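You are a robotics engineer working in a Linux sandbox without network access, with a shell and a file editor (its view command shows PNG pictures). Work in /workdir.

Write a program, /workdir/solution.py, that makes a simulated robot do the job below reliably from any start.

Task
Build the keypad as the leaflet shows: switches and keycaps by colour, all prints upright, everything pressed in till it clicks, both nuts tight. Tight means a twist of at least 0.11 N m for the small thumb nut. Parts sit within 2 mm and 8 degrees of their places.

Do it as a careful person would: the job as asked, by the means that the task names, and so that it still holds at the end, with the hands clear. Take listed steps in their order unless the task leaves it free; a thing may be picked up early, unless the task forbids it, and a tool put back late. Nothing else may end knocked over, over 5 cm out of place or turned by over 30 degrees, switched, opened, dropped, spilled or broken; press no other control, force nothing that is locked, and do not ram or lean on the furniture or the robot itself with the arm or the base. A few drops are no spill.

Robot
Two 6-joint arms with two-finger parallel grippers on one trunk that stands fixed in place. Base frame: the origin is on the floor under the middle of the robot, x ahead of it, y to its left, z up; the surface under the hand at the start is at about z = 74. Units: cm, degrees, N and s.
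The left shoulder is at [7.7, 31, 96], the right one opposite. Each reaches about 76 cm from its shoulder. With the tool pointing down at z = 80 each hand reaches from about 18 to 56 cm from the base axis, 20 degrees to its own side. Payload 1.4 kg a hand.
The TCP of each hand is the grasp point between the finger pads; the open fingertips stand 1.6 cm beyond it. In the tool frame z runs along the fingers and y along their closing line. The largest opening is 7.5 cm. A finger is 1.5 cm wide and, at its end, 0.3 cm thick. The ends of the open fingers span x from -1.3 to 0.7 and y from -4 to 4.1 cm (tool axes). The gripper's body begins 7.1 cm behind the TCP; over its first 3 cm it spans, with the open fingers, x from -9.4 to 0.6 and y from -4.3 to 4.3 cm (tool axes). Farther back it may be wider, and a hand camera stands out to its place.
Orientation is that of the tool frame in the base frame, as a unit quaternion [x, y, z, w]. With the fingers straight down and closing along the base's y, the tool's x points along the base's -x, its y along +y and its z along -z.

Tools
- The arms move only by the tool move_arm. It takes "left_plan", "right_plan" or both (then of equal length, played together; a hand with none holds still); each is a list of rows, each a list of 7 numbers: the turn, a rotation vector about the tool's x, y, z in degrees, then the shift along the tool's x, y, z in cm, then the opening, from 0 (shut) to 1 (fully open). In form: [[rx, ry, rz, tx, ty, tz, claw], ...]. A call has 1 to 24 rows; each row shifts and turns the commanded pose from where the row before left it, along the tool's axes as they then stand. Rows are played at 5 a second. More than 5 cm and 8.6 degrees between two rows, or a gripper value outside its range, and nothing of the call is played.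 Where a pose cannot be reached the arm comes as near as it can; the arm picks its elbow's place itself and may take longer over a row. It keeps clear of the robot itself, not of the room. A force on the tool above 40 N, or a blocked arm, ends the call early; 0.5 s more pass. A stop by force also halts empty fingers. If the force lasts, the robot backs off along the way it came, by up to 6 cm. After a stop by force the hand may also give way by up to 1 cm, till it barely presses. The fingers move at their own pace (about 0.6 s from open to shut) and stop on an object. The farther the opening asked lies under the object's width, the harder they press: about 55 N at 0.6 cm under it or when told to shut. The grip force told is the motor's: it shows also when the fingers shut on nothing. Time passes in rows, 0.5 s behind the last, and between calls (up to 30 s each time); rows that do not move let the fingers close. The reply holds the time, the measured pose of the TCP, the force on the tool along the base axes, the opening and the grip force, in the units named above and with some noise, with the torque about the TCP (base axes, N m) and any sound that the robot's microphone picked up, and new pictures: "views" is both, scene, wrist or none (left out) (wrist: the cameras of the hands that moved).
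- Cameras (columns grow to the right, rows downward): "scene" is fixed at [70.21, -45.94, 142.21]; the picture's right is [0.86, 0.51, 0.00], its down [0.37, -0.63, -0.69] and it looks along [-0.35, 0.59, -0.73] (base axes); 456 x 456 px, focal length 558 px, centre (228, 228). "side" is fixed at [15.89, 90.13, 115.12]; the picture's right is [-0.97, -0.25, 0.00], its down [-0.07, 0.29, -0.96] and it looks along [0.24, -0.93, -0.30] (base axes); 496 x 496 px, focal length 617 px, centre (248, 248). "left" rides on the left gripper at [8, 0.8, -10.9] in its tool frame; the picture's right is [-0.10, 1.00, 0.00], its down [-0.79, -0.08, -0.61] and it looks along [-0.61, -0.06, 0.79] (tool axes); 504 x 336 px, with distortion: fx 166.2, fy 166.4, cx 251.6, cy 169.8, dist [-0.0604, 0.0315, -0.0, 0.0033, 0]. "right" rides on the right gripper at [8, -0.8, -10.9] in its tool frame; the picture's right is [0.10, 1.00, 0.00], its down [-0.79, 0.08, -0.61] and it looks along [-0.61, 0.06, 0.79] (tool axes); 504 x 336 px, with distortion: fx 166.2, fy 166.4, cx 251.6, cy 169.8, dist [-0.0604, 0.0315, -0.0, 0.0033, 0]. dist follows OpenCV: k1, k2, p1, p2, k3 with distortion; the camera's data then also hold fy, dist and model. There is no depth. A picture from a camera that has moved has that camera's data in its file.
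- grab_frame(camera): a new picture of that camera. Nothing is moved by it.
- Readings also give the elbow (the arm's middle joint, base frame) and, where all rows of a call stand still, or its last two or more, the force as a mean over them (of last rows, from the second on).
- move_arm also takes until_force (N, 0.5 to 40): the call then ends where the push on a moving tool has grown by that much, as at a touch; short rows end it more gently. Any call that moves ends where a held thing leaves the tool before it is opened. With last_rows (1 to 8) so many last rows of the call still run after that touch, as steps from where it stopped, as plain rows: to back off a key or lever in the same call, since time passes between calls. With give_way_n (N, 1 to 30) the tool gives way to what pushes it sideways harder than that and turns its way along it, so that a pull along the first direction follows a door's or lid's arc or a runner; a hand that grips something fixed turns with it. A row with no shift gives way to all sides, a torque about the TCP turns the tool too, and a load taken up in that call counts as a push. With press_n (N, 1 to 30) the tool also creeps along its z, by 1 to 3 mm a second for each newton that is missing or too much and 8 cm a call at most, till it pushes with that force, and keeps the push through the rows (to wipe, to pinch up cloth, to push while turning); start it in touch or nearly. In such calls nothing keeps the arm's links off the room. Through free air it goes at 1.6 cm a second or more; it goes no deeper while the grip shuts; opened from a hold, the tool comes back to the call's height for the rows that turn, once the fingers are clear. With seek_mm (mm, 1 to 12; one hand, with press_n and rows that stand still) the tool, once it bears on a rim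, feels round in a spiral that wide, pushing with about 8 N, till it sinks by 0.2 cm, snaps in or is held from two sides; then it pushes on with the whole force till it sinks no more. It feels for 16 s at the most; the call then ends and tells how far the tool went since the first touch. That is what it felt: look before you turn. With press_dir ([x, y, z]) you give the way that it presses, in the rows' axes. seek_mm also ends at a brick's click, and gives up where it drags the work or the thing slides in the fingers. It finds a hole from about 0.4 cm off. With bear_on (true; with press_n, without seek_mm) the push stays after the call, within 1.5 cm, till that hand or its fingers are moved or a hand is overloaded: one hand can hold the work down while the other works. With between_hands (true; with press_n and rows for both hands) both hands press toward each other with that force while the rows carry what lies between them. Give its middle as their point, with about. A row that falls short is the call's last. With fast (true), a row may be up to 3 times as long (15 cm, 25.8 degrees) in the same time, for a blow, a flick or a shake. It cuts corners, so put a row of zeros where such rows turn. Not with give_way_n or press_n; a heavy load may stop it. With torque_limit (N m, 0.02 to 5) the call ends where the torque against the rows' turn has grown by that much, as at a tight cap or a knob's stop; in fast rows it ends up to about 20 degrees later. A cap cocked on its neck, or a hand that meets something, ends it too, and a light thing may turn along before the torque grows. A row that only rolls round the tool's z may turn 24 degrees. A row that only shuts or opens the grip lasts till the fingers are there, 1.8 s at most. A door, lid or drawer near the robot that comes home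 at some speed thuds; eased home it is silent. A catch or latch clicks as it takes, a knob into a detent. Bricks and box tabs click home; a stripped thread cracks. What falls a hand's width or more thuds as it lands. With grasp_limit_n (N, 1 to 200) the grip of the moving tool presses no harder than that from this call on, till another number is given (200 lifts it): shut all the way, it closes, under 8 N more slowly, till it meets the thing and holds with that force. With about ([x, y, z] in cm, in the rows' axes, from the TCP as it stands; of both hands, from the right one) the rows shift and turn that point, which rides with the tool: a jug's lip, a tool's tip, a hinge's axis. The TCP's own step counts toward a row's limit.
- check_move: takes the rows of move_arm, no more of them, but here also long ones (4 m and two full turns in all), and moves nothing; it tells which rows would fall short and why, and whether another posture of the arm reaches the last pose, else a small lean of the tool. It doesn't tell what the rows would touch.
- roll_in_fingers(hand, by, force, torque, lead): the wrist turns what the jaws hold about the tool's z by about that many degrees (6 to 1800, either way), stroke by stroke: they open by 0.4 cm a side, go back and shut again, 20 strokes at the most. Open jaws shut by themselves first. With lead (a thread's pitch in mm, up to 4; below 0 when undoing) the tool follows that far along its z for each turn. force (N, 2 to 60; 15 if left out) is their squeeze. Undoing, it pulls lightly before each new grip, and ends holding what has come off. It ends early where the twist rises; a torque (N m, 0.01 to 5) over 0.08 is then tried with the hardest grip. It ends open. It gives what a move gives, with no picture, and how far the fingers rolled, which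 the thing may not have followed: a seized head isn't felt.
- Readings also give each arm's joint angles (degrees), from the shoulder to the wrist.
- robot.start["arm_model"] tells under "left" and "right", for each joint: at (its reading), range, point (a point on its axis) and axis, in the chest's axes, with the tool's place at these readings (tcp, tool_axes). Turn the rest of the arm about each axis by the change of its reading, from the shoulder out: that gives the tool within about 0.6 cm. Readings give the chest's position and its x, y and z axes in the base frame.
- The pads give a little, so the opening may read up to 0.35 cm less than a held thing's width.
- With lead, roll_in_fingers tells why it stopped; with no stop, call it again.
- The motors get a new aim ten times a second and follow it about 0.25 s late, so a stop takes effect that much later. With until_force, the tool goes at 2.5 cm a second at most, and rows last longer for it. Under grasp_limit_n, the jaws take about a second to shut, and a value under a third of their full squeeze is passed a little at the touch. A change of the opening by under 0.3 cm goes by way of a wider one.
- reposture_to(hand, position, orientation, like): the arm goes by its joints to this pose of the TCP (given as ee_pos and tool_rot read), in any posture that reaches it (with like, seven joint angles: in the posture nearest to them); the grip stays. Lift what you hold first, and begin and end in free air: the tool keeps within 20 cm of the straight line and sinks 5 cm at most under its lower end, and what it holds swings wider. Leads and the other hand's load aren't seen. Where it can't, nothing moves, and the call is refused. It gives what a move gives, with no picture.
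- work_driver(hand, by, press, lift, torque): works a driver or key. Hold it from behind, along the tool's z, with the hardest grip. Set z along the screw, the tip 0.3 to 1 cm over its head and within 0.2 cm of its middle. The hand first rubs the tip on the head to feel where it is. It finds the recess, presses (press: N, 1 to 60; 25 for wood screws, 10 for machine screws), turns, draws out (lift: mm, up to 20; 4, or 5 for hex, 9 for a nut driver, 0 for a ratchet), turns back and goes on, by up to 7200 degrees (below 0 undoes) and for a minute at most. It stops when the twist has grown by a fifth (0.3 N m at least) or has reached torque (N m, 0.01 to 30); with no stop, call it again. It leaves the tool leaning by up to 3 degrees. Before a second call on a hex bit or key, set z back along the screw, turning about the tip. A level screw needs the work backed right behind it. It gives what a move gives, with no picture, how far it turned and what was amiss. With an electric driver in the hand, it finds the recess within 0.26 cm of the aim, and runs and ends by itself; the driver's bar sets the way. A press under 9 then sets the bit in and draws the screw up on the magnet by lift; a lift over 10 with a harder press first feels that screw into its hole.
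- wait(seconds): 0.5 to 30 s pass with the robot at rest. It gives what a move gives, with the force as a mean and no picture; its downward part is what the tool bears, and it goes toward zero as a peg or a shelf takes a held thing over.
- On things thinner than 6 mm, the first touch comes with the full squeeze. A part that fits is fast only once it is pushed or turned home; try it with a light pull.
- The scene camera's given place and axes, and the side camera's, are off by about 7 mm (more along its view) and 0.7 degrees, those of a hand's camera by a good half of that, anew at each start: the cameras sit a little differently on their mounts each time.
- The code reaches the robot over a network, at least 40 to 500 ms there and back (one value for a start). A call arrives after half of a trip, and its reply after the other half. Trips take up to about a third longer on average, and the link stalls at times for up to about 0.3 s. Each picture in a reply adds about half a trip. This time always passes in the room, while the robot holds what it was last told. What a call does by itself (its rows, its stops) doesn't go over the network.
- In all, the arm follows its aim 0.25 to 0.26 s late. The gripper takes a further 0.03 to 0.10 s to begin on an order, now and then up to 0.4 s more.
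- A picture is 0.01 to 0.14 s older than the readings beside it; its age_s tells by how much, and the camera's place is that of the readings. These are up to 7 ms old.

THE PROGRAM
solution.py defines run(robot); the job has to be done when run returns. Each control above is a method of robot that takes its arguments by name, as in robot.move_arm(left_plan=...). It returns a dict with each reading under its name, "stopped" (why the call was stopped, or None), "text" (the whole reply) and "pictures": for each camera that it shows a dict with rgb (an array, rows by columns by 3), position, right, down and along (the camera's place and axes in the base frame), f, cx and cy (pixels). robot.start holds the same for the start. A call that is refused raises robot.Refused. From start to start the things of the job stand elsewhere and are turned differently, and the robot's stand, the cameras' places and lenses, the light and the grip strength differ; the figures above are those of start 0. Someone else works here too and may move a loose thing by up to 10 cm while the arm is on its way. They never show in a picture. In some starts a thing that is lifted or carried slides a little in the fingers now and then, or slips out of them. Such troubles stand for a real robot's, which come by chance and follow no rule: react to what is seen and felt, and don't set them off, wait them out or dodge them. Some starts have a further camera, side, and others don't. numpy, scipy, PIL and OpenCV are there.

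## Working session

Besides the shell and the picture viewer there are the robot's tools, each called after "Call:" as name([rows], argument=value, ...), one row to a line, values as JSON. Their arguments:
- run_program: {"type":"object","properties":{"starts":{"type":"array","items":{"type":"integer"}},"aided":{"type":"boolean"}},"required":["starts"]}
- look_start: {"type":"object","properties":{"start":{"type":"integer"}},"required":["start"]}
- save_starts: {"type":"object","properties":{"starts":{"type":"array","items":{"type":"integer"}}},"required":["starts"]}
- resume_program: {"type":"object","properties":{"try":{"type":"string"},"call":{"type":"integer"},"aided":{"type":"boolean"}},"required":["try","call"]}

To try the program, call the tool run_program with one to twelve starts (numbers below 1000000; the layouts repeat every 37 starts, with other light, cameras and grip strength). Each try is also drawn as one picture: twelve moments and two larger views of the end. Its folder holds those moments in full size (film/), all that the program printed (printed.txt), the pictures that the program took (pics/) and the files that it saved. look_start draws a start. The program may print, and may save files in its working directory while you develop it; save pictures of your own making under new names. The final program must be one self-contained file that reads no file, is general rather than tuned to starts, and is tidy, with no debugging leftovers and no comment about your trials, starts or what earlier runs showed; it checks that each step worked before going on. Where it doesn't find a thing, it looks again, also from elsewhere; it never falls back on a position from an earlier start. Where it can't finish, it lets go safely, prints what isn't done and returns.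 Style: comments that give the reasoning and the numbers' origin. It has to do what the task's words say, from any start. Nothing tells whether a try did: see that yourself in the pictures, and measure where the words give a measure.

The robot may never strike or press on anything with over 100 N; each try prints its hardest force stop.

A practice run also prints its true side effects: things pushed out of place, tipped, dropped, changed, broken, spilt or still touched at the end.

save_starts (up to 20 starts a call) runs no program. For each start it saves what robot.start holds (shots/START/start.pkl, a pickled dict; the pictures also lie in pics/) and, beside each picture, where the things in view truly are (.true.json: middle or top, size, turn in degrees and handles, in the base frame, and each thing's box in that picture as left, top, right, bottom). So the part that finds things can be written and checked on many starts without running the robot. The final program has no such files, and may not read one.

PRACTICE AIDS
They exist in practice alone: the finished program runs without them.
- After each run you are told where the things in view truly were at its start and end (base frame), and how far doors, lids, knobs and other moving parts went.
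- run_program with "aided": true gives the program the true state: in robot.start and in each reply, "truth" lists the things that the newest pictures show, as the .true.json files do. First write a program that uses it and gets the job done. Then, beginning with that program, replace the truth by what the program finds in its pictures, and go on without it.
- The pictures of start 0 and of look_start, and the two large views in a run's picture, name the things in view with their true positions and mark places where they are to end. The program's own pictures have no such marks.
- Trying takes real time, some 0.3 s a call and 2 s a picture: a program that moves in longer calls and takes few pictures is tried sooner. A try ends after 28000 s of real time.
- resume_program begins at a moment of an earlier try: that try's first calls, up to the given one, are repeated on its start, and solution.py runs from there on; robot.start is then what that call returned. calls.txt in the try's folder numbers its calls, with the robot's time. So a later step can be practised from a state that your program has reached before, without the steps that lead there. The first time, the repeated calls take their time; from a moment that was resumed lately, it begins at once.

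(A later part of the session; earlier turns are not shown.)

```bash
cd /workdir; cat src/a_geom.py src/b_shapes.py src/c_parts.py
```

```text
import copy
from collections import namedtuple
from contextlib import suppress
from itertools import groupby, product

import cv2
import numpy as np
from scipy import fft, ndimage
from scipy.linalg import block_diag
from scipy.spatial.transform import Rotation

TABLE = 74.0            # height of the table top, from the task
UP = np.array([0.0, 0.0, 1.0])


class Trouble(Exception):
    """A step did not work out."""


class NotFound(Exception):
    """A part is nowhere on the table."""


# ---------------------------------------------------------------- poses

def turn(vector):
    """Rotation matrix of a rotation vector (radians)."""
    return cv2.Rodrigues(np.asarray(vector, float))[0]


def turn_vector(R):
    return Rotation.from_matrix(R).as_rotvec()


def about_x(degrees):
    return turn([np.radians(degrees), 0, 0])


def about_y(degrees):
    return turn([0, np.radians(degrees), 0])


def about_z(degrees):
    return turn([0, 0, np.radians(degrees)])


def wrap(degrees, period=360.0):
    return (degrees + period / 2) % period - period / 2


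def norm(v):
    return float(np.linalg.norm(v))


def unit(v):
    return v / np.linalg.norm(v, axis=-1, keepdims=True)


class Pose:
    """A rigid motion: `a * b` chains two, `a(points)` moves points."""

    def __init__(self, p=(0, 0, 0), R=np.eye(3)):
        self.p, self.R = np.array(p, float), np.array(R, float)

    def __mul__(self, other):
        return Pose(self(other.p), self.R @ other.R)

    def __call__(self, points):
        return np.asarray(points, float) @ self.R.T + self.p

    def inv(self):
        return Pose(-self.p @ self.R, self.R.T)

    def moved(self, shift):
        return Pose(self.p + shift, self.R)

    def raised(self, height):
        return self.moved(height * UP)

    def nudged(self, step):
        """Turned about its own origin by step[:3], then shifted by step[3:] (outer axes)."""
        return Pose(self.p + step[3:], turn(step[:3]) @ self.R)

    def minus(self, other):
        """The step that nudges `other` to this pose."""
        return np.r_[turn_vector(self.R @ other.R.T), self.p - other.p]

    @property
    def yaw(self):
        return float(np.degrees(np.arctan2(self.R[1, 0], self.R[0, 0])))

    @property
    def tilt(self):
        return float(np.degrees(np.arccos(np.clip(self.R[2, 2], -1, 1))))


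def between(a, b, pace):
    """Poses on the straight way from a to b, at most `pace` cm apart, without a itself."""
    step = b.minus(a)
    n = max(1, int(np.ceil(norm(step[3:]) / pace)))
    return [a.nudged(step * (k + 1) / n) for k in range(n)]


def standing(x, y, yaw=0.0, z=TABLE):
    return Pose([x, y, z], about_z(yaw))


# ---------------------------------------------------------------- shapes

EDGE_STEP = 0.2         # cm between edge samples: two to three pixels in a near picture


def rectangle(x, y, z, w, h):
    return np.array([[x + i * w / 2, y + j * h / 2, z] for i, j in ((-1, -1), (1, -1), (1, 1), (-1, 1))])


def circle(x, y, z, r, n=20):
    a = np.arange(n) * 2 * np.pi / n
    return np.c_[x + r * np.cos(a), y + r * np.sin(a), np.full(n, z)]


def edge_samples(a, b, normal1, normal2, outline_only):
    """Rows of (point, direction, the two faces' normals, flag) along one edge.
    Long edges keep clear of their corners, which blur rounds off."""
    length = norm(b - a)
    n = max(1, int(length / (EDGE_STEP * (2 if length > 5 else 1))) - 1)
    places = np.linspace(EDGE_STEP, length - EDGE_STEP, n) / length if n > 1 else [0.5]
    return [np.r_[a + s * (b - a), (b - a) / length, normal1, normal2, outline_only] for s in places]


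def solid(*rings, edges='outline'):
    """A convex body through level rings of corners, from the bottom up. edges: 'outline'
    (its silhouette shows), 'top' (the top's rim shows too) or 'none' (it only hides things)."""
    n = len(rings[0])
    sides = [unit(np.cross(np.roll(lo, -1, 0) - lo, hi - lo)) for lo, hi in zip(rings, rings[1:])]
    faces = [np.tile(-UP, (n, 1)), *sides, np.tile(UP, (n, 1))]
    normals = np.vstack([-UP, UP, *sides])
    offsets = np.sum(normals * np.vstack([rings[0][0], rings[-1][0], *rings[:-1]]), 1)
    samples = []
    for k, ring in enumerate(rings if edges != 'none' else ()):
        last = k == len(rings) - 1
        for i in range(n):
            samples += edge_samples(ring[i], ring[(i + 1) % n], faces[k][i], faces[k + 1][i],
                                    not (last and edges == 'top'))
            if not last and norm(rings[k + 1][i] - ring[i]) > 2 * EDGE_STEP:
                samples += edge_samples(ring[i], rings[k + 1][i], sides[k][i - 1], sides[k][i], True)
    return Shape(samples, [(normals, offsets, np.vstack(rings))])


def mark(ring):
    """The border of a hole or a print on a level face."""
    return Shape([s for a, b in zip(ring, np.roll(ring, -1, 0)) for s in edge_samples(a, b, UP, UP, False)], [])


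class Shape:
    """What a thing shows in a picture: samples along its edges, and convex bodies that hide them."""

    def __init__(self, samples, bodies):
        self.samples, self.bodies = np.array(samples, float).reshape(-1, 13), bodies

    def __add__(self, other):
        return Shape(np.vstack([self.samples, other.samples]), self.bodies + other.bodies)

    def at(self, pose):
        s = self.samples
        moved = np.c_[pose(s[:, :3]), (s[:, 3:12].reshape(-1, 3) @ pose.R.T).reshape(-1, 9), s[:, 12]]
        return Shape(moved, [(n @ pose.R.T, d + n @ pose.R.T @ pose.p, pose(c)) for n, d, c in self.bodies])

    def hiding(self):
        return Shape([], self.bodies)

    def corners(self):
        return np.vstack([c for _, _, c in self.bodies])

    def hides(self, points, eye, skin=0.02):
        """Which lines from the points to the eye pass through a body (shrunk by skin)?"""
        hidden = np.zeros(len(points), bool)
        for normals, offsets, _ in self.bodies:
            room = offsets - skin - points @ normals.T
            pace = (eye - points) @ normals.T
            at = room / np.where(abs(pace) < 1e-9, 1e-9, pace)
            hidden |= np.where(pace < 0, at, 0).max(1, initial=0) < np.where(pace >= 0, at, 1).min(1, initial=1)
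        return hidden

    def seen_from(self, eye):
        s = self.samples
        to_eye = eye - s[:, :3]
        front1, front2 = np.sum(to_eye * s[:, 6:9], 1) > 0, np.sum(to_eye * s[:, 9:12], 1) > 0
        s = s[(front1 != front2) | (front1 & (s[:, 12] == 0))]
        return s[~self.hides(s[:, :3], eye)]


NOTHING = Shape([], [])


# ---------------------------------------------------------------- the keypad and its parts
# Sizes in cm, measured in close pictures. A part's frame is in the middle of its foot, with x along
# the row of keys (blue to white) and y toward the knobs, as it sits in the finished keypad.

LENGTH, WIDTH = 16.8, 5.6
KEY_COLOURS = ('blue', 'green', 'yellow', 'orange', 'red', 'white')     # left to right in the leaflet
KEYS = [(1.905 * (i - 2.5), -1.5) for i in range(6)]
STUDS = [(-7.4, -1.5), (7.4, -1.5)]
SHAFTS = [(-6.0, 1.5), (6.0, 1.5)]
WINDOWS = {'display': (-2.2, 1.5), 'controller': (2.3, 1.5)}


def joined(shapes):
    return sum(shapes, NOTHING)


def box(x, y, low, high, w, h, edges='outline'):
    return solid(rectangle(x, y, low, w, h), rectangle(x, y, high, w, h), edges=edges)


def post(x, y, low, high, r, n=20, edges='outline'):
    return solid(circle(x, y, low, r, n), circle(x, y, high, r, n), edges=edges)


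def square(z, side):
    return rectangle(0, 0, z, side, side)


SHAPES = {
    'base': joined([box(0, 0, 0.17, 1.65, 17.72, 5.57),
                    *[box(x, 0, 1.65, 2.2, 0.34, 5.57) for x in (-8.72, 8.72)],
                    *[post(x, y, 1.85, 3.2, 0.18, 12) for x, y in STUDS]]),
    'board': joined([box(0, 0, 0, 0.14, LENGTH, WIDTH),
                     *[mark(circle(x, y, 0.14, 0.215, 8)) for x, y in STUDS + KEYS],
                     *[box(x, y, 0.14, 0.68, 1.2, 1.2, 'top') + post(x, y, 0.68, 2.1, 0.3, 8, 'none') for x, y in SHAFTS]]),
    'plate': joined([box(0, 0, 0, 0.4, LENGTH, WIDTH, 'none'), mark(rectangle(0, 0, 0.4, LENGTH, WIDTH)),
                     *[mark(rectangle(x, y, 0.4, 1.4, 1.4)) for x, y in KEYS],
                     *[mark(rectangle(x, y, 0.4, 1.28, 1.28)) for x, y in SHAFTS],
                     *[mark(circle(x, y, 0.4, 0.21, 8)) for x, y in STUDS],
                     mark(rectangle(*WINDOWS['display'], 0.4, 3.0, 1.0)),
                     mark(rectangle(*WINDOWS['controller'], 0.4, 3.06, 1.79))]),
    'nut': post(0, 0, 0.1, 1.02, 0.79) + mark(circle(0, 0, 1.08, 0.22, 8)),
    'display': box(0, 0, 0, 0.6, 2.91, 0.87) + box(0, 0, 0.6, 1.22, 3.92, 1.83),
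    'controller': box(0, 0, 0, 1.13, 3.0, 1.7) + box(0, 0, 1.13, 1.23, 3.35, 1.72)
    + box(1.33, 0, 1.23, 1.47, 0.66, 0.83, 'top'),
    'switch': joined([solid(square(0, 1.25), square(0.45, 1.38)), solid(square(0.45, 1.54), square(1.12, 1.33), edges='top'),
                      mark(square(1.12, 0.69)), box(0, 0, 1.12, 1.5, 0.4, 0.4, 'none')]),
    'cap': solid(square(0, 1.79), square(0.9, 1.55), square(1.07, 1.44)),
    'knob': post(0, 0, 0, 1.33, 0.965) + mark(circle(0, 0, 1.48, 0.79)),
}
LONG_PARTS = ('base', 'board', 'plate')

# Colours as multiples of the table's.
PAINT = {'blue': (0.45, 0.61, 0.95), 'green': (0.52, 0.84, 0.53), 'yellow': (1.36, 1.09, 0.42),
         'orange': (1.29, 0.73, 0.41), 'red': (1.12, 0.47, 0.44), 'white': (1.44, 1.33, 1.25),
         'brass': (1.07, 0.83, 0.42), 'black': (0.26, 0.24, 0.25), 'navy': (0.33, 0.33, 0.38),
         'purple': (0.61, 0.39, 0.66), 'steel': (1.05, 0.98, 0.95)}


def mirrored(*half):
    """An outline that is symmetric about the x axis, from its upper half."""
    return np.array([*half, *[(x, -y) for x, y in half[::-1]]])


FORWARD = mirrored((-0.42, 0.31), (0.0, 0.02), (0.0, 0.31), (0.46, 0.0))
PRINTS = {'blue': (-FORWARD, 'white'),
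          'green': (mirrored((-0.28, 0.39), (0.38, 0.0)), 'white'),
          'yellow': (FORWARD, 'black'),
          'orange': (mirrored((-0.35, 0.27), (0.02, 0.27), (0.02, 0.4), (0.45, 0.0))[:, ::-1], 'black'),
          'red': (mirrored((-0.38, 0.17), (-0.05, 0.17), (0.36, 0.44)), 'white'),
          'white': (mirrored((-0.42, 0.13), (0.0, 0.13), (0.0, 0.35), (0.42, 0.0))[:, ::-1], 'black')}


def face(kind, colour):
    """A small part's top: its height, the half sizes of its inner part, and the patches on it."""
    if kind == 'cap':
        return 1.06, (0.56, 0.56), [PRINTS[colour]]
    if kind == 'switch':
        return 1.12, (0.56, 0.56), [(square(0, 0.69), 'black'), (square(0, 0.36), colour)]
    if kind == 'nut':
        return 1.07, (0.48, 0.48), [(circle(0, 0, 0, 0.22), 'black')]
    if kind == 'knob':
        return 1.47, (0.72, 0.72), [(circle(0, 0, 0, 1.1), 'steel'), (circle(0, 0, 0, 0.79), 'black')]
    if kind == 'display':
        return 1.22, (1.6, 0.68), [(rectangle(0, -0.47, 0, 3.0, 0.2), 'steel')]
    return 1.3, (1.56, 0.6), [(rectangle(0.2, 0, 0, 0.7, 0.7), 'black'), (rectangle(1.33, 0, 0, 0.66, 0.83), 'white')]


SMALL_PARTS = [('nut', 'brass'), ('nut', 'brass'), ('display', 'navy'), ('controller', 'purple'),
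               *[(kind, colour) for kind in ('switch', 'cap') for colour in KEY_COLOURS],
               ('knob', 'black'), ('knob', 'black')]
```

```bash
cd /workdir; cat src/d_shot.py
```

```text
# ---------------------------------------------------------------- pictures

# Silhouette of a finger as its hand's camera sees it: (x, distance from the pad's face, z)
# in tool axes, down the front edge, round the tip and up the back edge. Measured in pictures.
FINGER = np.array([(0.70, 2.09, -4.30), (0.70, 1.13, -2.01), (0.68, 0.74, -1.03), (0.68, 0.49, 0.45),
                   (0.70, 0.26, 1.60), (0.70, 0.01, 1.60), (-0.41, 0.0, 1.60), (-1.88, 0.03, 0.04),
                   (-3.94, 0.18, -2.25)])
FINGER_ROOT = np.array([(-4.5, 0.0, -4.0), (0.7, 0.0, -6.5), (0.7, 2.6, -6.5), (0.7, 2.3, -4.6)])
PALM = np.array([(0.7, -4.6, -4.8), (0.7, 4.6, -4.8), (0.7, 4.9, -8.0), (0.0, 4.0, -13.5),
                 (0.0, -4.0, -13.5), (0.7, -4.9, -8.0)])
TIP = 1.6               # the fingertips stand so far beyond the TCP, from the task


def finger(outline, opening, side):
    return (outline + [0, opening / 2, 0]) * [1, side, 1]


def sample(image, pixels):
    """Interpolated image values at an array of pixel places with two axes before the last."""
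    pixels = pixels.astype(np.float32)
    return cv2.remap(image, pixels[..., 0], pixels[..., 1], cv2.INTER_CUBIC, borderMode=cv2.BORDER_REPLICATE)


class Shot:
    """A picture of a hand's camera. `pose` is the best known place of the camera in the room."""

    def __init__(self, picture, arm):
        self.rgb = picture['rgb'].astype(np.float32)
        self.focal = np.array([picture['f'], picture['fy']])
        self.centre = np.array([picture['cx'], picture['cy']])
        self.lens = np.array(picture['dist'], float)
        self.arm, self.read, self.joints, self.opening = arm, arm.read, arm.joints, arm.opening
        self.slip = np.zeros(6)
        self.locate()
        self.mask_gripper()

    def locate(self):
        """Work out the camera's pose anew. Tells how the arm's errors and the slip nudge it."""
        tool, J = self.arm.corrected(self.read, self.joints)
        self.pose = tool.nudged(self.slip) * self.arm.mount
        A = lever(self.pose.p - tool.p)
        return np.c_[A @ J, both(tool.R), A]

    def mask_gripper(self):
        clear = np.zeros(self.rgb.shape[:2], np.uint8)
        clear[2:-2, 2:-2] = 1
        outline = np.vstack([FINGER, FINGER_ROOT])
        for corners in (finger(outline, self.opening, -1), finger(outline, self.opening, 1), PALM):
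            pixels = self.pixels(self.arm.mount.inv()(corners))
            cv2.fillPoly(clear, [np.round(pixels * 16).astype(np.int32)], 0, shift=4)
        self.clearance = cv2.distanceTransform(clear, cv2.DIST_L2, 3)

    @property
    def colours(self):
        """The picture divided by the table's colour, which takes out the camera's cast and gain."""
        return self.rgb / self.arm.table_colour.astype(np.float32)

    def pixels(self, points):
        """Pixels of points given in camera axes (OpenCV's lens model)."""
        k1, k2, p1, p2, k3 = self.lens
        x, y = np.moveaxis(points[..., :2] / np.maximum(points[..., 2:], 0.5), -1, 0)
        r = x * x + y * y
        gain = 1 + r * (k1 + r * (k2 + r * k3))
        bent = np.stack([x * gain + 2 * p1 * x * y + p2 * (r + 2 * x * x),
                         y * gain + p1 * (r + 2 * y * y) + 2 * p2 * x * y], -1)
        return np.clip(bent * self.focal + self.centre, -2e3, 2e3)

    def project(self, points):
        return self.pixels(self.pose.inv()(points))

    def rays(self, pixels):
        camera = np.array([[self.focal[0], 0, self.centre[0]], [0, self.focal[1], self.centre[1]], [0, 0, 1]])
        flat = cv2.undistortPoints(np.array(pixels, float).reshape(-1, 1, 2), camera, self.lens)[:, 0]
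        return unit(np.c_[flat, np.ones(len(flat))]) @ self.pose.R.T

    def on_level(self, pixels, z):
        rays = self.rays(pixels)
        return self.pose.p + rays * (z - self.pose.p[2]) / np.minimum(rays[:, 2:], -0.05)

    def clear(self, pixels, margin=1.5):
        """Which pixels lie in the picture and off the gripper?"""
        rows, columns = self.clearance.shape
        u = np.clip(np.round(pixels[..., 0]), 0, columns - 1).astype(int)
        v = np.clip(np.round(pixels[..., 1]), 0, rows - 1).astype(int)
        return self.clearance[v, u] > margin

    def edges_near(self, pixels, normals, reach, rising=False):
        """How far along each normal the strongest near edge lies (pixels), and its step in colour.
        rising: only edges from dark to bright count."""
        along = np.arange(-reach - 1, reach + 1.01, 0.5)
        profile = sample(self.rgb, pixels[:, None] + along[:, None] * normals[:, None])
        change = profile[:, 2:] - profile[:, :-2]
        slope = np.maximum(change.sum(2), 0) / 3 ** 0.5 if rising else np.linalg.norm(change, axis=2)
        left, middle, right = slope[:, :-2], slope[:, 1:-1], slope[:, 2:]
        along = along[2:-2]
        peaks = np.where((middle >= left) & (middle > right), middle, 0)
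        best = np.arange(len(pixels)), np.argmax(peaks * np.exp(-0.7 * (along / reach) ** 2), 1)
        bend = np.minimum(left[best] - 2 * middle[best] + right[best], -1e-6)
        return along[best[1]] + 0.25 * np.clip((left[best] - right[best]) / bend, -1, 1), peaks[best]


class Fit:
    """A shape's pose, refined until its edges lie on the edges in some pictures.

    spread: the prior's standard deviations about the guess (three turns in radians, three shifts
    in cm, room axes). reach: how far off the guess may be (pixels). behind: what may hide the shape.
    info, pull: what the pictures alone tell of those six numbers. in_view: the part of the edges
    that is in clear view, share: the part of those that was found, count: how many that is."""

    MIN_STEP = 9.0      # grey levels per pixel; the grain stays below it
    EDGE_SD = 0.45      # pixels; more than one sample's scatter, as neighbours err alike

    def __init__(self, shots, shape, guess, spread, reach=3.0, behind=None):
        self.pose, self.info, self.share, self.count, self.in_view = guess, np.zeros((6, 6)), 0.0, 0, 0.0
        prior = np.diag(np.asarray(spread, float) ** -2)
        for k, r in enumerate(r for r in (12, 9, 9, 6, 6, 4.5, 3, 3, 2, 1.5, 1.5) if r <= reach):
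            if k % 3 == 0:
                samples = [shape.seen_from(self.pose.inv()(shot.pose.p)) for shot in shots]
                whole = sum(map(len, samples))
                if behind is not None:
                    samples = [s[~behind.hides(self.pose(s[:, :3]), shot.pose.p, -0.12)] for s, shot in zip(samples, shots)]
            rows = np.vstack([np.zeros((0, 8)), *[self.measure(shot, s, r) for s, shot in zip(samples, shots)]])
            if len(rows) < 5:
                return
            J, offset, strength = rows[:, :6], rows[:, 6], rows[:, 7]
            found = strength > self.MIN_STEP
            pull, step = prior @ guess.minus(self.pose), np.zeros(6)
            for width in (0.6, 0.3, 0.2, 0.2):
                weight = found * np.minimum(1, strength / 30) / (1 + ((offset - J @ step) / (width * r)) ** 2)
                self.info = (J.T * weight) @ J / self.EDGE_SD ** 2
                step = np.linalg.solve(self.info + prior, (J.T * weight) @ offset / self.EDGE_SD ** 2 + pull)
            self.pose = self.pose.nudged(step)
        self.pull = (J.T * weight) @ (offset - J @ step) / self.EDGE_SD ** 2
        self.count = int(np.sum(found & (abs(offset - J @ step) < 0.7)))
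        self.share, self.in_view = self.count / len(found), len(found) / whole

    def measure(self, shot, samples, reach):
        """Per edge sample in clear view: how the six numbers move it across its edge,
        how far off the picture's edge lies, and how strong that is."""
        points, along = self.pose(samples[:, :3]), samples[:, 3:6] @ self.pose.R.T
        pixels = shot.project(points + np.vstack([np.zeros(3), 0.01 * np.eye(3)])[:, None])
        clear = shot.clear(pixels[0], 1.0 + 0.5 * reach)
        if not clear.any():
            return np.zeros((0, 8))
        pixels, rates = pixels[0, clear], 100 * (pixels[1:, clear] - pixels[0, clear])
        normals = unit(np.einsum('an,anb->nb', along[clear].T, rates)[:, ::-1] * [1, -1] + 1e-12)
        rates = np.einsum('anb,nb->na', rates, normals)
        return np.column_stack([np.cross(points[clear] - self.pose.p, rates), rates,
                                *shot.edges_near(pixels, normals, reach)])
```

```bash
cd /workdir; cat src/e_arm.py
```

```text
# ---------------------------------------------------------------- the arms

DOWN = np.diag([-1.0, 1.0, -1.0])       # fingers straight down, closing along y
FULL_OPENING = 7.5
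# Where the hand cameras ride on the tool by design (place in cm, turn in degrees).
MOUNTS = {'left': ((8.01, 0.775, -10.835), (-28.47, -31.36, 91.76)),
          'right': ((8.01, -0.777, -10.84), (-30.59, -27.71, 81.10))}
MOUNT_SPREAD = np.r_[np.full(3, 0.005), np.full(3, 0.3)]


class Chain:
    """The six joints of an arm, from the robot's own model."""

    JOINTS = [0, 1, 3, 4, 5, 6]         # the model's third joint is a dummy

    def __init__(self, model, chest):
        self.zero = np.array(model['at'])[self.JOINTS]
        self.low, self.high = np.array(model['range'])[self.JOINTS].T
        self.points = chest(np.array(model['point'])[self.JOINTS])
        self.axes = unit(np.array(model['axis'])[self.JOINTS]) @ chest.R.T
        self.tool = chest * Pose(model['tcp'], Rotation.from_matrix(np.array(model['tool_axes']).T).as_matrix())

    def forward(self, joints):
        """The tool's pose, and how it is nudged by one degree of each joint."""
        R, p, axes, points = np.eye(3), np.zeros(3), [], []
        for axis, point, angle in zip(self.axes, self.points, np.radians(joints - self.zero)):
            axes.append(R @ axis)
            points.append(R @ point + p)
            R = R @ turn(axis * angle)
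            p = points[-1] - R @ point
        tool = Pose(p, R) * self.tool
        return tool, np.radians(np.c_[axes, np.cross(axes, tool.p - points)].T)

    def inverse(self, pose, joints):
        """Joint angles for a pose, by damped least squares, and by how much they miss it (cm)."""
        weight = np.array([20, 20, 20, 1, 1, 1])
        for _ in range(30):
            tool, J = self.forward(joints)
            miss, J = pose.minus(tool) * weight, J * weight[:, None]
            if norm(miss) < 0.002:
                break
            step = np.linalg.solve(J.T @ J + 3e-4 * np.eye(6), J.T @ miss)
            joints = np.clip(joints + step * min(1, 25 / abs(step).max()), self.low, self.high)
        return joints, norm(miss)


class Arm:
    """One arm. Its methods speak of the tool's true pose; `errors` links that to the readings.

    errors: per joint an offset, a part that grows with the angle and a part that grows with
    the weight's lever (degrees); then a shift of the shoulder and a nudge of the camera."""

    SPREAD = np.r_[np.full(6, 3.0), np.full(12, 1.0), np.full(3, 0.3)]
    STIFFNESS = np.array([80, 80, 80, 10, 10, 10.0])       # N m per radian, from the force readings
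    MIDDLE = np.array([0, 35, 85, 55, 90, 0.0])      # a usual working posture

    def __init__(self, robot, name):
        start = robot.start
        self.robot, self.name, self.side = robot, name, 1 if name == 'left' else -1
        self.chain = Chain(start['arm_model'][name], Pose(start['chest position'], np.array(start['chest axes']).T))
        self.shoulder = self.chain.points[0]
        self.design = Pose(MOUNTS[name][0], turn(np.radians(MOUNTS[name][1])))
        self.errors = np.zeros(27)
        self.note(start)
        self.aim, self.claw = self.read, min(1.0, self.opening / FULL_OPENING)
        self.heard, self.astray = '', True
        self.slip = np.zeros(6)         # what the errors left unexplained in the newest picture

    def note(self, reply):
        self.reply = reply
        self.read = Pose(reply[self.name + '_ee_pos'], Rotation.from_quat(reply[self.name + '_tool_rot']).as_matrix())
        self.joints = np.array(reply[self.name + '_joint angles'])[Chain.JOINTS]
        self.joints = self.chain.inverse(self.read, self.joints)[0]     # the pose is read more finely
        self.opening = reply[self.name + '_grip_width']
        self.force = np.array(reply[self.name + '_wrist_force'])

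    @property
    def mount(self):
        return self.design.nudged(self.errors[21:])

    @property
    def tool(self):
        return self.corrected(self.read, self.joints)[0].nudged(self.slip)

    def corrected(self, read, joints):
        """The true pose for a reading, and how it is nudged by each of the errors but the camera's."""
        told, J = self.chain.forward(joints)
        parts = np.c_[np.eye(6), np.diag((joints - self.MIDDLE) / 60), np.diag(np.degrees(J[5]) / 30)]
        true, J = self.chain.forward(joints + parts @ self.errors[:18])
        return (true * told.inv() * read).moved(self.errors[18:21]), np.c_[J @ parts, np.eye(6)[:, 3:]]

    def bearing(self, point):
        return float(np.degrees(np.arctan2(*(point - self.shoulder)[1::-1])))

    def solve(self, pose):
        """The reading and the joint angles at which the tool truly has this pose (None: out of reach)."""
        bearing = self.bearing(pose.p)
        roll = wrap(np.degrees(np.arctan2(-pose.R[0, 1], pose.R[1, 1])) - bearing)
        joints = self.MIDDLE + self.side * np.array([-bearing, 0, 0, 0, 0, np.clip(roll, -110, 110)])
        read = pose = pose.nudged(-self.slip)
        for _ in range(3):
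            joints, miss = self.chain.inverse(read, joints)
            if miss > 3:
                break
            read = read * self.corrected(read, joints)[0].inv() * pose
        return (read, joints) if miss < 0.02 else (None, None)

    def leant(self, pose):
        """The pose with the fingers leaning away from the shoulder as far as it takes to reach it."""
        outward = about_z(self.bearing(pose.p))
        for lean in range(0, 65, 8):
            leaning = Pose(pose.p, outward @ about_y(-lean) @ outward.T @ pose.R)
            if self.solve(leaning)[0]:
                return leaning
        return pose

    def rows_through(self, poses, scale=1.0):
        """Rows from the commanded pose through some others, and where they end. The robot rounds
        rows to hundredths, so each row also makes up for the rounding of the one before."""
        aim, rows = self.aim, []
        for pose in poses:
            start, step = aim, pose.minus(aim)
            n = int(max(1, np.ceil(max(norm(step[3:]) / 4.9, np.degrees(norm(step[:3])) / 8.4) / scale)))
            for k in range(1, n + 1):
                d = aim.inv() * start.nudged(step * k / n)
                row = np.round([*np.degrees(turn_vector(d.R)), *d.p, self.claw], 2)
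                aim = aim * Pose(row[3:6], turn(np.radians(row[:3])))
                rows.append(row.tolist())
        return rows, aim

    def follow(self, poses, rest=0, **options):
        """Command a row of poses (as they are to be read), then stand still for some rows.
        Tells whether all was played; if not, the robot has set the commanded pose anew."""
        rows, self.aim = self.rows_through(poses, 3 if options.get('fast') else 1)
        rows += [[0] * 6 + [self.claw]] * rest
        self.heard = ''
        for k in range(0, len(rows), 24):
            self.note(self.robot.move_arm(**{self.name + '_plan': rows[k:k + 24]}, views='none', **options))
            self.heard += self.reply['text']
            if self.reply['stopped'] or 'out of reach' in self.reply['text']:
                self.aim, self.astray = self.read, True
                return False
        return True

    def play(self, path, rest=0, **options):
        """Command a row of joint angles."""
        return self.follow([self.chain.forward(joints)[0] for joints in path], rest, **options)

    @property
    def command(self):
        return self.chain.inverse(self.aim, self.joints)[0]

    def glide(self, joints, rows, rest=0, **options):
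        return self.play(np.linspace(self.command, joints, rows + 1)[1:], rest, **options)

    def lead(self, joints, force):
        """How far the command has to lead each joint for the tool to push straight down with a force."""
        return np.degrees(-force * np.degrees(self.chain.forward(joints)[1][5]) / 100 / self.STIFFNESS)

    def reach(self, pose):
        """The joint angles for a true pose."""
        joints = self.solve(pose)[1]
        if joints is None:
            raise Trouble(f'the {self.name} hand cannot reach {pose.p.round(1)}')
        return joints

    def allows(self, *poses):
        """Would the robot let the arm go through these poses? It keeps clear of its own body."""
        stations = [self.command, *map(self.reach, poses)]
        path = [joints for a, b in zip(stations, stations[1:]) for joints in np.linspace(a, b, 5)[1:]]
        rows = self.rows_through([self.chain.forward(joints)[0] for joints in path], 20)[0]
        return 'fall short' not in self.robot.check_move(**{self.name + '_plan': rows})['text']

    def rebase(self):
        """Rows are steps from the commanded pose, which no reading tells. A move by the joints sets it."""
        if self.astray:
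            self.note(self.robot.reposture_to(hand=self.name, position=self.aim.p.tolist(),
                                              orientation=Rotation.from_matrix(self.aim.R).as_quat().tolist(),
                                              like=self.reply[self.name + '_joint angles']))
            self.astray = False

    def move(self, pose, pace=4.5):
        """Go straight to a near pose, `pace` cm a row at most."""
        return self.follow(between(self.aim, self.chain.forward(self.reach(pose))[0], pace))

    def shift(self, step, pace=4.5):
        """Nudge the commanded pose by a shift, or by a turn and a shift (room axes)."""
        return self.follow(between(self.aim, self.aim.nudged(np.r_[np.zeros(6 - len(step)), step]), pace))

    def press(self, height, force):
        """Go straight down to a height, and push with a force if something holds the tool there."""
        joints = self.reach(Pose([*self.tool.p[:2], height], self.tool.R))
        self.glide(joints + self.lead(joints, force), 3, 1)

    def correction(self, miss):
        """The joints' turns that take out a sideways miss. The elbow and the shoulder, which have the most
        friction, are left alone; the shoulder makes up the height as it comes down."""
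        weight, turns = np.array([4, 4, 8, 1, 1, 1]), np.zeros(6)
        J = self.chain.forward(self.joints)[1][:, [0, 1, 3, 4, 5]] * weight[:, None]
        turns[[0, 3, 4, 5]] = np.linalg.lstsq(J, miss * weight, rcond=None)[0][[0, 2, 3, 4]]
        return turns

    @property
    def clicked(self):
        return 'snap' in self.heard or 'click' in self.heard

    def grip(self, opening, **options):
        self.claw = min(1.0, opening / FULL_OPENING)
        self.follow([], 2, **options)

    def shoot(self):
        self.note(self.robot.move_arm(**{self.name + '_plan': [[0] * 6 + [self.claw]]}, views='wrist'))
        return Shot(self.reply['pictures'][self.name], self)

    def find_mount(self, shots):
        """Fit the open fingers' outline: that tells how the camera truly sits on the tool.
        In the mean of several pictures the fingers stay sharp and the background evens out."""
        shot = copy.copy(shots[0])
        shot.rgb = np.mean([s.rgb for s in shots], 0)
        ends = np.array([(a, b) for side in (-1, 1) for outline in [finger(FINGER, shot.opening, side)[::-side]]
                         for a, b in zip(outline, outline[1:])])
        edges = np.array([s[:6] for a, b in ends for s in edge_samples(a, b, UP, UP, False)])[::2]
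        nudge, prior = np.zeros(6), np.diag(MOUNT_SPREAD ** -2)
        for reach in (10, 7, 5, 4, 3, 2, 2, 1.5, 1.5):
            def seen(step, points=edges[:, :3]):
                return shot.pixels(self.design.nudged(nudge + step).inv()(points))
            pixels = seen(0)
            normals = unit((seen(0, edges[:, :3] + 0.01 * edges[:, 3:]) - pixels)[:, ::-1] * [1, -1])
            offset, strength = shot.edges_near(pixels, normals, reach, rising=True)
            J = np.stack([np.sum((seen(1e-4 * e) - pixels) * normals, 1) * 1e4 for e in np.eye(6)], 1)
            weight = (strength > 20) / (1 + (offset / (0.3 * reach)) ** 2) / Fit.EDGE_SD ** 2
            info = (J.T * weight) @ J + prior
            nudge = nudge + np.linalg.solve(info, (J.T * weight) @ offset - prior @ nudge)
        self.errors[21:], self.mount_covariance = nudge, np.linalg.inv(info)
        return float(np.mean((strength > 20) & (abs(offset) < 0.6)))
```

```bash
cd /workdir; cat src/i_job.py
```

```text
# ---------------------------------------------------------------- the job

# The leaflet's steps: what goes where.
STEPS = [('board', 'green', (0, 0)), ('plate', 'white', (0, 0)), *[('nut', 'brass', place) for place in STUDS],
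         ('display', 'navy', WINDOWS['display']), ('controller', 'purple', WINDOWS['controller']),
         *[(kind, colour, place) for kind in ('switch', 'cap') for colour, place in zip(KEY_COLOURS, KEYS)],
         *[('knob', 'black', place) for place in SHAFTS]]


class Hold:
    """A part in a hand. `pose` is the part's, print upright, in tool axes."""

    def __init__(self, grasp, thing, pose):
        self.grasp, self.arm, self.thing, self.pose = grasp, grasp.arm, thing, pose
        self.spec = SPECS[thing.kind]

    @property
    def firm(self):
        return -0.45 < self.arm.opening - self.grasp.width < 0.2    # the pads give by up to 0.35 cm

    @property
    def corners(self):
        return self.pose(self.thing.shape.corners())

    def fit(self, shot):
        """The part's pose in a picture. The pads fix all but its place between them and its turn about
        their closing line; a wide fit is believed only if it explains clearly more."""
        shot = copy.copy(shot)
        shot.pose = self.arm.mount
        long = self.thing.kind in LONG_PARTS
        near = Fit([shot], self.thing.shape, self.pose, [0.02, 0.04 if long else 0.015, 0.03, 0.3, 0.05, 0.12 if long else 0.05], 4.5)
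        wide = Fit([shot], self.thing.shape, self.pose, [0.04, 0.2, 0.05, 0.4, 0.06, 0.3], 9)
        fit = wide if wide.count > 1.15 * near.count + 3 else near
        d = fit.pose.minus(self.pose); say('  in hand', 'WIDE' if fit is wide else '', float(near.share), float(wide.share), near.count, np.degrees(d[:3]), d[3:])  #D
        return fit


class Hole:
    """What is known of where a hole truly is, as odds for its offset from where the pictures put it."""

    OFFSETS = np.moveaxis(np.mgrid[-0.45:0.46:0.025, -0.45:0.46:0.025], 0, -1)

    def __init__(self, play):
        far = np.linalg.norm(self.OFFSETS, axis=2)
        self.play, self.odds = play, np.exp(-0.5 * (far / 0.08) ** 2) + 0.05 * np.exp(-0.5 * (far / 0.2) ** 2)

    def missed(self, offset):
        self.odds *= 1 - 0.8 * np.exp(-(np.linalg.norm(self.OFFSETS - offset[:2], axis=2) / self.play) ** 4)

    @property
    def best(self):
        """Where to aim, as taps scatter by 0.07 cm."""
        odds = ndimage.gaussian_filter(self.odds, 0.07 / 0.025)
        return np.r_[self.OFFSETS[np.unravel_index(np.argmax(odds), odds.shape)], 0]


class Job(Bench):

    def __init__(self, robot):
        super().__init__(robot)
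        self.hold, self.todo = None, list(STEPS)

    def build(self):
        self.survey()
        for kind, colour, place in STEPS:
            if skip(self, kind, colour): continue  #D
            self.install(kind, colour, Pose([*place, SPECS[kind].seat]))
            if kind == 'nut':
                if not skip(self, 'screw', colour):  #D
                  self.screw(place)
            self.todo.pop(0)

    def planner(self, thing):
        return Planner(self.arms, self.terrain, thing, [t for t in self.world.things if t is not thing])

    def install(self, kind, colour, seat):
        """Bring one part to its seat on the keypad, trying anew after whatever goes wrong."""
        for _ in range(10):
            try:
                self.find('base', None, self.pad.pose.p)
                target = self.pad.pose * seat
                thing = self.find(kind, colour, target.p)
                say('PART', thing.name, ps(thing.pose), 'votes', thing.votes, clock(self))  #D
                grasp, pose, final = self.planner(thing).plan(target)
                turned_seat = self.pad.pose.inv() * pose
                self.pick(thing, grasp)
                if final:
                    return self.insert(turned_seat)
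                self.set_down(pose)
            except Trouble as trouble:
                say('  TROUBLE', trouble, clock(self))  #D
                reason = trouble
                self.recover()
        raise Trouble(f'the {colour} {kind} would not go in: {reason}')

    def recover(self):
        """Get the hand into free air, and put back on the table what it still holds."""
        arm, hold = self.busy, self.hold
        if arm and arm.tool.p[2] < CRUISE - 3:
            arm.shift([0, 0, 2.5], pace=1)
        if hold and arm.opening > 0.5:
            spot = self.planner(hold.thing).spot(hold.grasp)
            with suppress(Trouble):
                self.set_down(spot or hold.thing.upright)
        if self.hold:
            self.wanted.append((hold.thing.kind, hold.thing.colour))
            self.clues[:0] = [arm.tool.p, hold.thing.pose.p]
            self.hold = None

    def lower(self, arm, goal):
        """Bring the open fingers down round a part. Friction leaves the joints a little off each time,
        so the miss is taken out until it happens to be small."""
        arm.move(goal.raised(0.7), pace=2)
        arm.shift(goal.raised(0.1).minus(arm.tool), pace=1)
        for k in range(6):
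            miss = goal.minus(arm.tool)
            if k and miss[5] < -0.6:
                raise Trouble('a finger stands on something')
            if abs(miss[5]) < 0.08 + 0.015 * k and norm(miss[3:5]) < 0.22:
                break
            arm.shift(0.8 * miss)
        miss = goal.minus(arm.tool); say('  lowered', k, np.degrees(miss[:3]), miss[3:])  #D

    def pick(self, thing, grasp):
        arm, planned = grasp.arm, thing.upright
        thing.failures.append((arm, grasp.heading, grasp.lean, grasp.along))
        self.travel(arm, grasp.at(planned).raised(HOVER), grasp.opening)
        if not self.confirm(thing, *self.look(arm, thing)):
            raise Trouble(f'the {thing.name} is not where it was')
        if norm(thing.upright.minus(planned)[:3]) > 0.5:
            thing.failures.pop()
            raise Trouble(f'the print of the {thing.name} points another way')
        goal = grasp.at(thing.upright)
        on_table = goal(hand_points(grasp.opening))[:, 2].min() < TABLE + 0.1
        self.lower(arm, goal.raised(0.3 * on_table))
        if on_table:
            arm.press(goal.p[2], 3)
        # The jaws centre the part and line it up with their pads.
        seen, usual = arm.tool.inv() * thing.upright, grasp.tool.inv()
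        hold = Hold(grasp, thing, Pose([seen.p[0], usual.p[1], seen.p[2]], usual.R))
        arm.grip(0, grasp_limit_n=200)
        say('  grip', arm.opening, 'table' if on_table else '', 'off', seen.p - usual.p, 'F', arm.force)  #D
        if not hold.firm:
            arm.grip(grasp.opening)
            raise Trouble(f'the jaws did not close on the {thing.name} as they should')
        self.hold = hold
        self.world.drop(thing)
        self.wanted.remove((thing.kind, thing.colour))
        arm.move(goal.raised(HOVER), pace=1.5)
        self.check_hold(self.look(arm, load=self.load)[0])
        if thing.kind in LONG_PARTS:
            self.covered.append(thing.pose.p)   # it may have lain on other parts
        thing.failures.pop()

    @property
    def load(self):
        """The held part, as something that hides others."""
        return self.hold.thing.shape.hiding().at(self.hold.arm.tool * self.hold.pose)

    def check_hold(self, shot):
        """Measure the held part in a picture that has the bare table behind it."""
        hold = self.hold
        fit = hold.fit(shot) if hold.firm else None
        if not fit or fit.share < 0.25 or np.degrees(norm(fit.pose.minus(hold.grasp.tool.inv())[:3])) > 12:
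            raise Trouble(f'the {hold.thing.name} has slipped')
        hold.pose = fit.pose

    def carry(self, pose):
        """Take the held part to a pose."""
        self.travel(self.hold.arm, pose * self.hold.pose.inv(), load=self.hold.corners)
        if not self.hold.firm:
            raise Trouble(f'the {self.hold.thing.name} has slipped')

    def let_go(self):
        """Take the strain off the joints, lest the hand spring aside, then open a little and rise."""
        arm = self.hold.arm
        arm.glide(arm.joints, 2)
        arm.grip(self.hold.grasp.width + 0.9)
        arm.move(arm.leant(arm.tool.raised(HOVER)), pace=1.5)
        self.hold = None

    def put_back(self, thing, pose):
        """List a part among those that lie about again."""
        thing.pose, thing.votes, thing.failures = pose, np.roll(thing.votes, -np.argmax(thing.votes)), []
        self.wanted.append((thing.kind, thing.colour))
        self.world.add(thing)

    def set_down(self, pose):
        hold, arm = self.hold, self.hold.arm
        goal = pose * hold.pose.inv()
        self.travel(arm, goal.raised(HOVER), load=hold.corners)
        arm.move(goal.raised(0.5), pace=1.5)
        arm.press(goal.p[2], 2.5)
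        pose = arm.tool * hold.pose
        say('  set down', ps(pose), clock(self))  #D
        self.let_go()
        self.put_back(hold.thing, standing(*pose.p[:2], pose.yaw))

    def insert(self, seat):
        """Put the held part into its seat, which is given in the keypad's axes."""
        hold, arm, spec = self.hold, self.hold.arm, self.hold.spec
        long, hole = hold.thing.kind in LONG_PARTS, Hole(spec.play)
        rim = seat.raised(spec.rim - spec.seat)
        aside = long
        for _ in range(5):
            if aside:
                # Beside the keypad the part hides none of it, and has the bare table behind it.
                across = 7.5 * np.sign(self.pad.pose.inv()(arm.shoulder)[1]) - seat.p[1]
                tool = self.pad.pose * rim.moved([0, across, 2.5]) * hold.pose.inv()
                self.carry(arm.leant(tool) * hold.pose)
                self.check_hold(self.look_at_pad())
            self.carry(self.pad.pose * rim.raised(1.2))
            if not long:
                shot = self.look_at_pad()
                if norm(hold.fit(shot).pose.p - hold.pose.p) > 0.15 and not aside:
                    aside = True
                    continue
            if self.tap(self.pad.pose * rim * hold.pose.inv(), hole):
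                return self.finish(seat)
            arm.shift([0, 0, 2], pace=1)
            aside = True
        raise Trouble(f'the {hold.thing.name} finds no hole')

    def look_at_pad(self):
        shot, shown = self.look(self.hold.arm, self.pad, self.load)
        say('  pad', ps(self.pad.pose), shot.long.get('base'), 'slip', np.degrees(shot.slip[:3]), shot.slip[3:], clock(self))  #D
        if not shown:
            self.world.drop(self.pad)
            self.clues.insert(0, self.pad.pose.p)
            raise Trouble('the keypad is not where it was')
        return shot

    def tap(self, goal, hole):
        """Tap the part on the rim of its hole until it goes in, then press it home. goal: the tool's
        pose with the part on the rim. Only the shoulder's joint lifts and drops it: the others stay
        put by their friction, so the taps land within a millimetre of each other."""
        arm, spec = self.hold.arm, self.hold.spec
        command, aim = arm.reach(goal), hole.best
        # Degrees of that joint for 0.5 cm up and 0.6 cm down, and for its friction.
        rate = -arm.chain.forward(command)[1][5, 1]
        up, down = np.outer([-0.7 - 0.5 / rate, 0.8 + 0.6 / rate], np.eye(6)[1])
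        depth, level = spec.rim - spec.seat, 0.0
        arm.move(goal.raised(0.7), pace=1)
        for gain in (0.9, 0.6):
            arm.play([command + up] * 2)
            command = command + gain * arm.correction(goal.moved(aim).minus(arm.tool))
        for _ in range(12):
            if not arm.play([command + up, *np.linspace(command + up, command + down, 4)]) or not self.hold.firm:
                raise Trouble(f'the {self.hold.thing.name} has slipped')
            landed = arm.tool.minus(goal)
            say('   tap', 'aim', aim[:2], 'at', landed[3:], 'rot', np.degrees(landed[:3]), 'F', float(arm.force[2]), heard(arm))  #D
            TAPS.append((self.hold.thing.name, arm.name, goal.p, goal.R, landed, self.pad.pose.R))  #D
            if arm.clicked:
                return True
            if landed[5] < level - min(0.35 * depth, 0.3):
                if self.press_home(goal.p[2] - depth):
                    return True
                level = min(level, landed[5] + 0.05)
            hole.missed(landed[3:])
            miss, change = goal.moved(aim).minus(arm.tool), np.r_[0, 0, 0, hole.best - aim]
            command, aim = command + arm.correction(0.4 * miss * [1, 1, 1, 1, 1, 0] + change), hole.best
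        return False

    def press_home(self, height):
        """Press until the part clicks, or, if it has no catch, till the tool is down at this height."""
        arm, spec, kind = self.hold.arm, self.hold.spec, self.hold.thing.kind
        for force in (5, 7) if kind in (*LONG_PARTS, 'nut') else (6, 13, 22):
            arm.press(height, force)
            short = arm.tool.p[2] - height
            say('   press', force, 'short', float(short), 'F', arm.force, heard(arm))  #D
            if arm.clicked or short < 0.15 and kind in (*LONG_PARTS, 'nut'):
                return True
            if short > 0.6 * (spec.rim - spec.seat):
                return False
        if kind not in (*LONG_PARTS, 'nut') and short < 0.1: say('  NO CLICK'); return True  #D
        return False

    def finish(self, seat):
        """Let go of a part that is in, and make it one with the keypad."""
        thing, arm = self.hold.thing, self.hold.arm
        d = (arm.tool * self.hold.pose).minus(self.pad.pose * seat); say('  IN', thing.name, arm.name, 'residual tool axes', d[3:] @ arm.tool.R, 'pad axes', d[3:] @ self.pad.pose.R, np.degrees(d[:3]), clock(self))  #D
        self.let_go()
        shape = thing.shape.at(seat)
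        if thing.kind in LONG_PARTS:
            self.check_level(arm, thing, seat)
            self.pad.colour = thing.colour
            self.pad.shape = shape + (self.pad.shape if thing.kind == 'board' else self.pad.shape.hiding())
        else:
            self.pad.shape += shape.hiding()
        after(self, arm, thing, seat)  #D

    def check_level(self, arm, thing, seat):
        """Board and plate make no click, so a picture has to show that they lie flat in their place."""
        shot = self.look(arm, load=thing.shape.hiding().at(self.pad.pose * seat))[0]
        fit = Fit([shot], thing.shape, self.pad.pose * seat, [0.1, 0.1, 0.05, 0.5, 0.5, 0.5], 9)
        off = fit.pose.minus(self.pad.pose * seat)
        say('  level', float(fit.share), np.degrees(off[:3]), off[3:])  #D
        if fit.share < 0.4 or fit.pose.tilt > 2.5 or norm(off[3:]) > 0.45:
            self.put_back(thing, fit.pose)
            raise Trouble(f'the {thing.name} does not lie flat on its studs')

    def stroke(self, nut):
        """The longest row of grasps, clockwise, through which one hand can turn a nut."""
        planner, rows = self.planner(Thing('nut', nut, 'brass')), []
        planner.others = []
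        for arm, lean in product(self.arms, (0, 8, 16, 24, 32)):
            ahead = round(arm.bearing(nut.p) - nut.yaw)
            grasps = [Grasp(arm, 'nut', ahead + heading, lean) for heading in range(120, -121, -8)]
            for fine, row in groupby(grasps, lambda grasp: planner.strain(grasp, nut) < 3.5):
                rows += [list(row)] * fine
        for row in sorted(rows, key=lambda row: -len(row) / (1 + row[0].lean / 25)):
            for part in (row, row[len(row) // 3:], row[:-len(row) // 3]):
                tools = [grasp.at(nut) for grasp in (part[0], part[len(part) // 2], part[-1])]
                if len(part) > 4 and part[0].arm.allows(tools[0].raised(HOVER), *tools):
                    return part
        raise Trouble('no hand can turn the nut')

    def screw(self, place):
        """Run a nut down its stud, stroke by stroke, and tighten it."""
        seat = Pose([*place, 2.65])     # halfway down; the fingers keep this height throughout
        grasps, turned = self.stroke(self.pad.pose * seat), 0
        arm, opening = grasps[0].arm, grasps[0].opening
        say('SCREW', arm.name, grasps[0].lean, len(grasps) * 8, clock(self))  #D
        for _ in range(4):
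            self.travel(arm, grasps[0].at(self.pad.pose * seat).raised(HOVER), opening)
            self.look(arm, self.pad)
            nut, offset = self.pad.pose * seat, np.zeros(3)
            path = [arm.reach(grasp.at(nut)) for grasp in grasps]
            free = [arm.chain.forward(joints)[0] for joints in path]
            pressing = [arm.chain.forward(joints + arm.lead(joints, 3))[0] for joints in path]
            self.lower(arm, grasps[0].at(nut))
            while turned < 4000:
                # The thread has 6 turns. For the first 5 a light grip, which slips at 0.12 N m, allows speed.
                gently = turned > 1800
                arm.grip(0, grasp_limit_n=200 if gently else 20)
                if abs(arm.opening - 1.5) > 0.3:
                    raise Trouble('the nut is not on its stud')
                poses = [pose.moved(offset) for pose in pressing]
                if gently:
                    poses = [half for a, b in zip(poses, poses[1:]) for half in (a.nudged(b.minus(a) / 2), b)]
                    if not arm.follow(poses, torque_limit=0.2):
                        break
                elif not arm.follow(poses, fast=True):
                    break
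                turned += 8 * (len(grasps) - 1)
                miss = grasps[-1].at(nut).minus(arm.tool); say('   turned', turned, 'w', arm.opening, miss[3:], float(np.degrees(miss[2])), 'T', arm.reply[arm.name + '_torque'], heard(arm), clock(self))  #D
                arm.claw = opening / FULL_OPENING
                arm.follow([free[-1].moved(offset)] * 2)
                arm.follow([pose.moved(offset) for pose in free[::-2] + free[:1]], fast=True)
                miss = grasps[0].at(nut).p - arm.tool.p
                say('   back', miss, 'offset', offset)  #D
                offset = np.clip(offset + 0.6 * miss, -0.6, 0.6)
                if abs(miss[2]) > 0.25:
                    arm.follow([free[0].moved(offset)])
            say('  stopped', turned, arm.reply['stopped'], 'T', arm.reply[arm.name + '_torque'], heard(arm), clock(self))  #D
            tight = 'torque' in str(arm.reply['stopped']) and self.twist(arm, nut, opening)
            arm.grip(opening)
            arm.shift([0, 0, HOVER], pace=1.5)
            after(self, arm, None, seat)  #D
            if tight:
                return
        raise Trouble('the nut does not get tight')

    def twist(self, arm, nut, opening):
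        """Take a new grip and twist slowly: a tight nut stops the wrist again at once."""
        start, axis = arm.aim, Pose(arm.aim(arm.tool.inv()(nut.p)))
        back = 16 if wrap(np.degrees(np.arctan2(-start.R[0, 1], start.R[1, 1])) - arm.bearing(start.p)) < 0 else 0
        turns = [axis * Pose(R=about_z(angle)) * axis.inv() * start for angle in range(back, back - 21, -2)]
        arm.grip(opening)
        arm.follow(turns[:1])
        arm.grip(0)
        arm.follow(turns, torque_limit=0.2)
        say('  twist', arm.reply['stopped'], 'T', arm.reply[arm.name + '_torque'], 'at', float(np.degrees(arm.read.minus(start)[2])), heard(arm))  #D
        return 'torque' in str(arm.reply['stopped'])


def run(robot):
    robot = Counted(robot)  #D
    job = Job(robot)
    try:
        job.build()
    except (Trouble, NotFound) as trouble:
        print(f'Not finished: {trouble}. Still to do:', ', '.join(f'{colour} {kind}' for kind, colour, _ in job.todo))
    finally:  #D
        dump(job)  #D
    if job.busy:
        job.park(job.busy)
```

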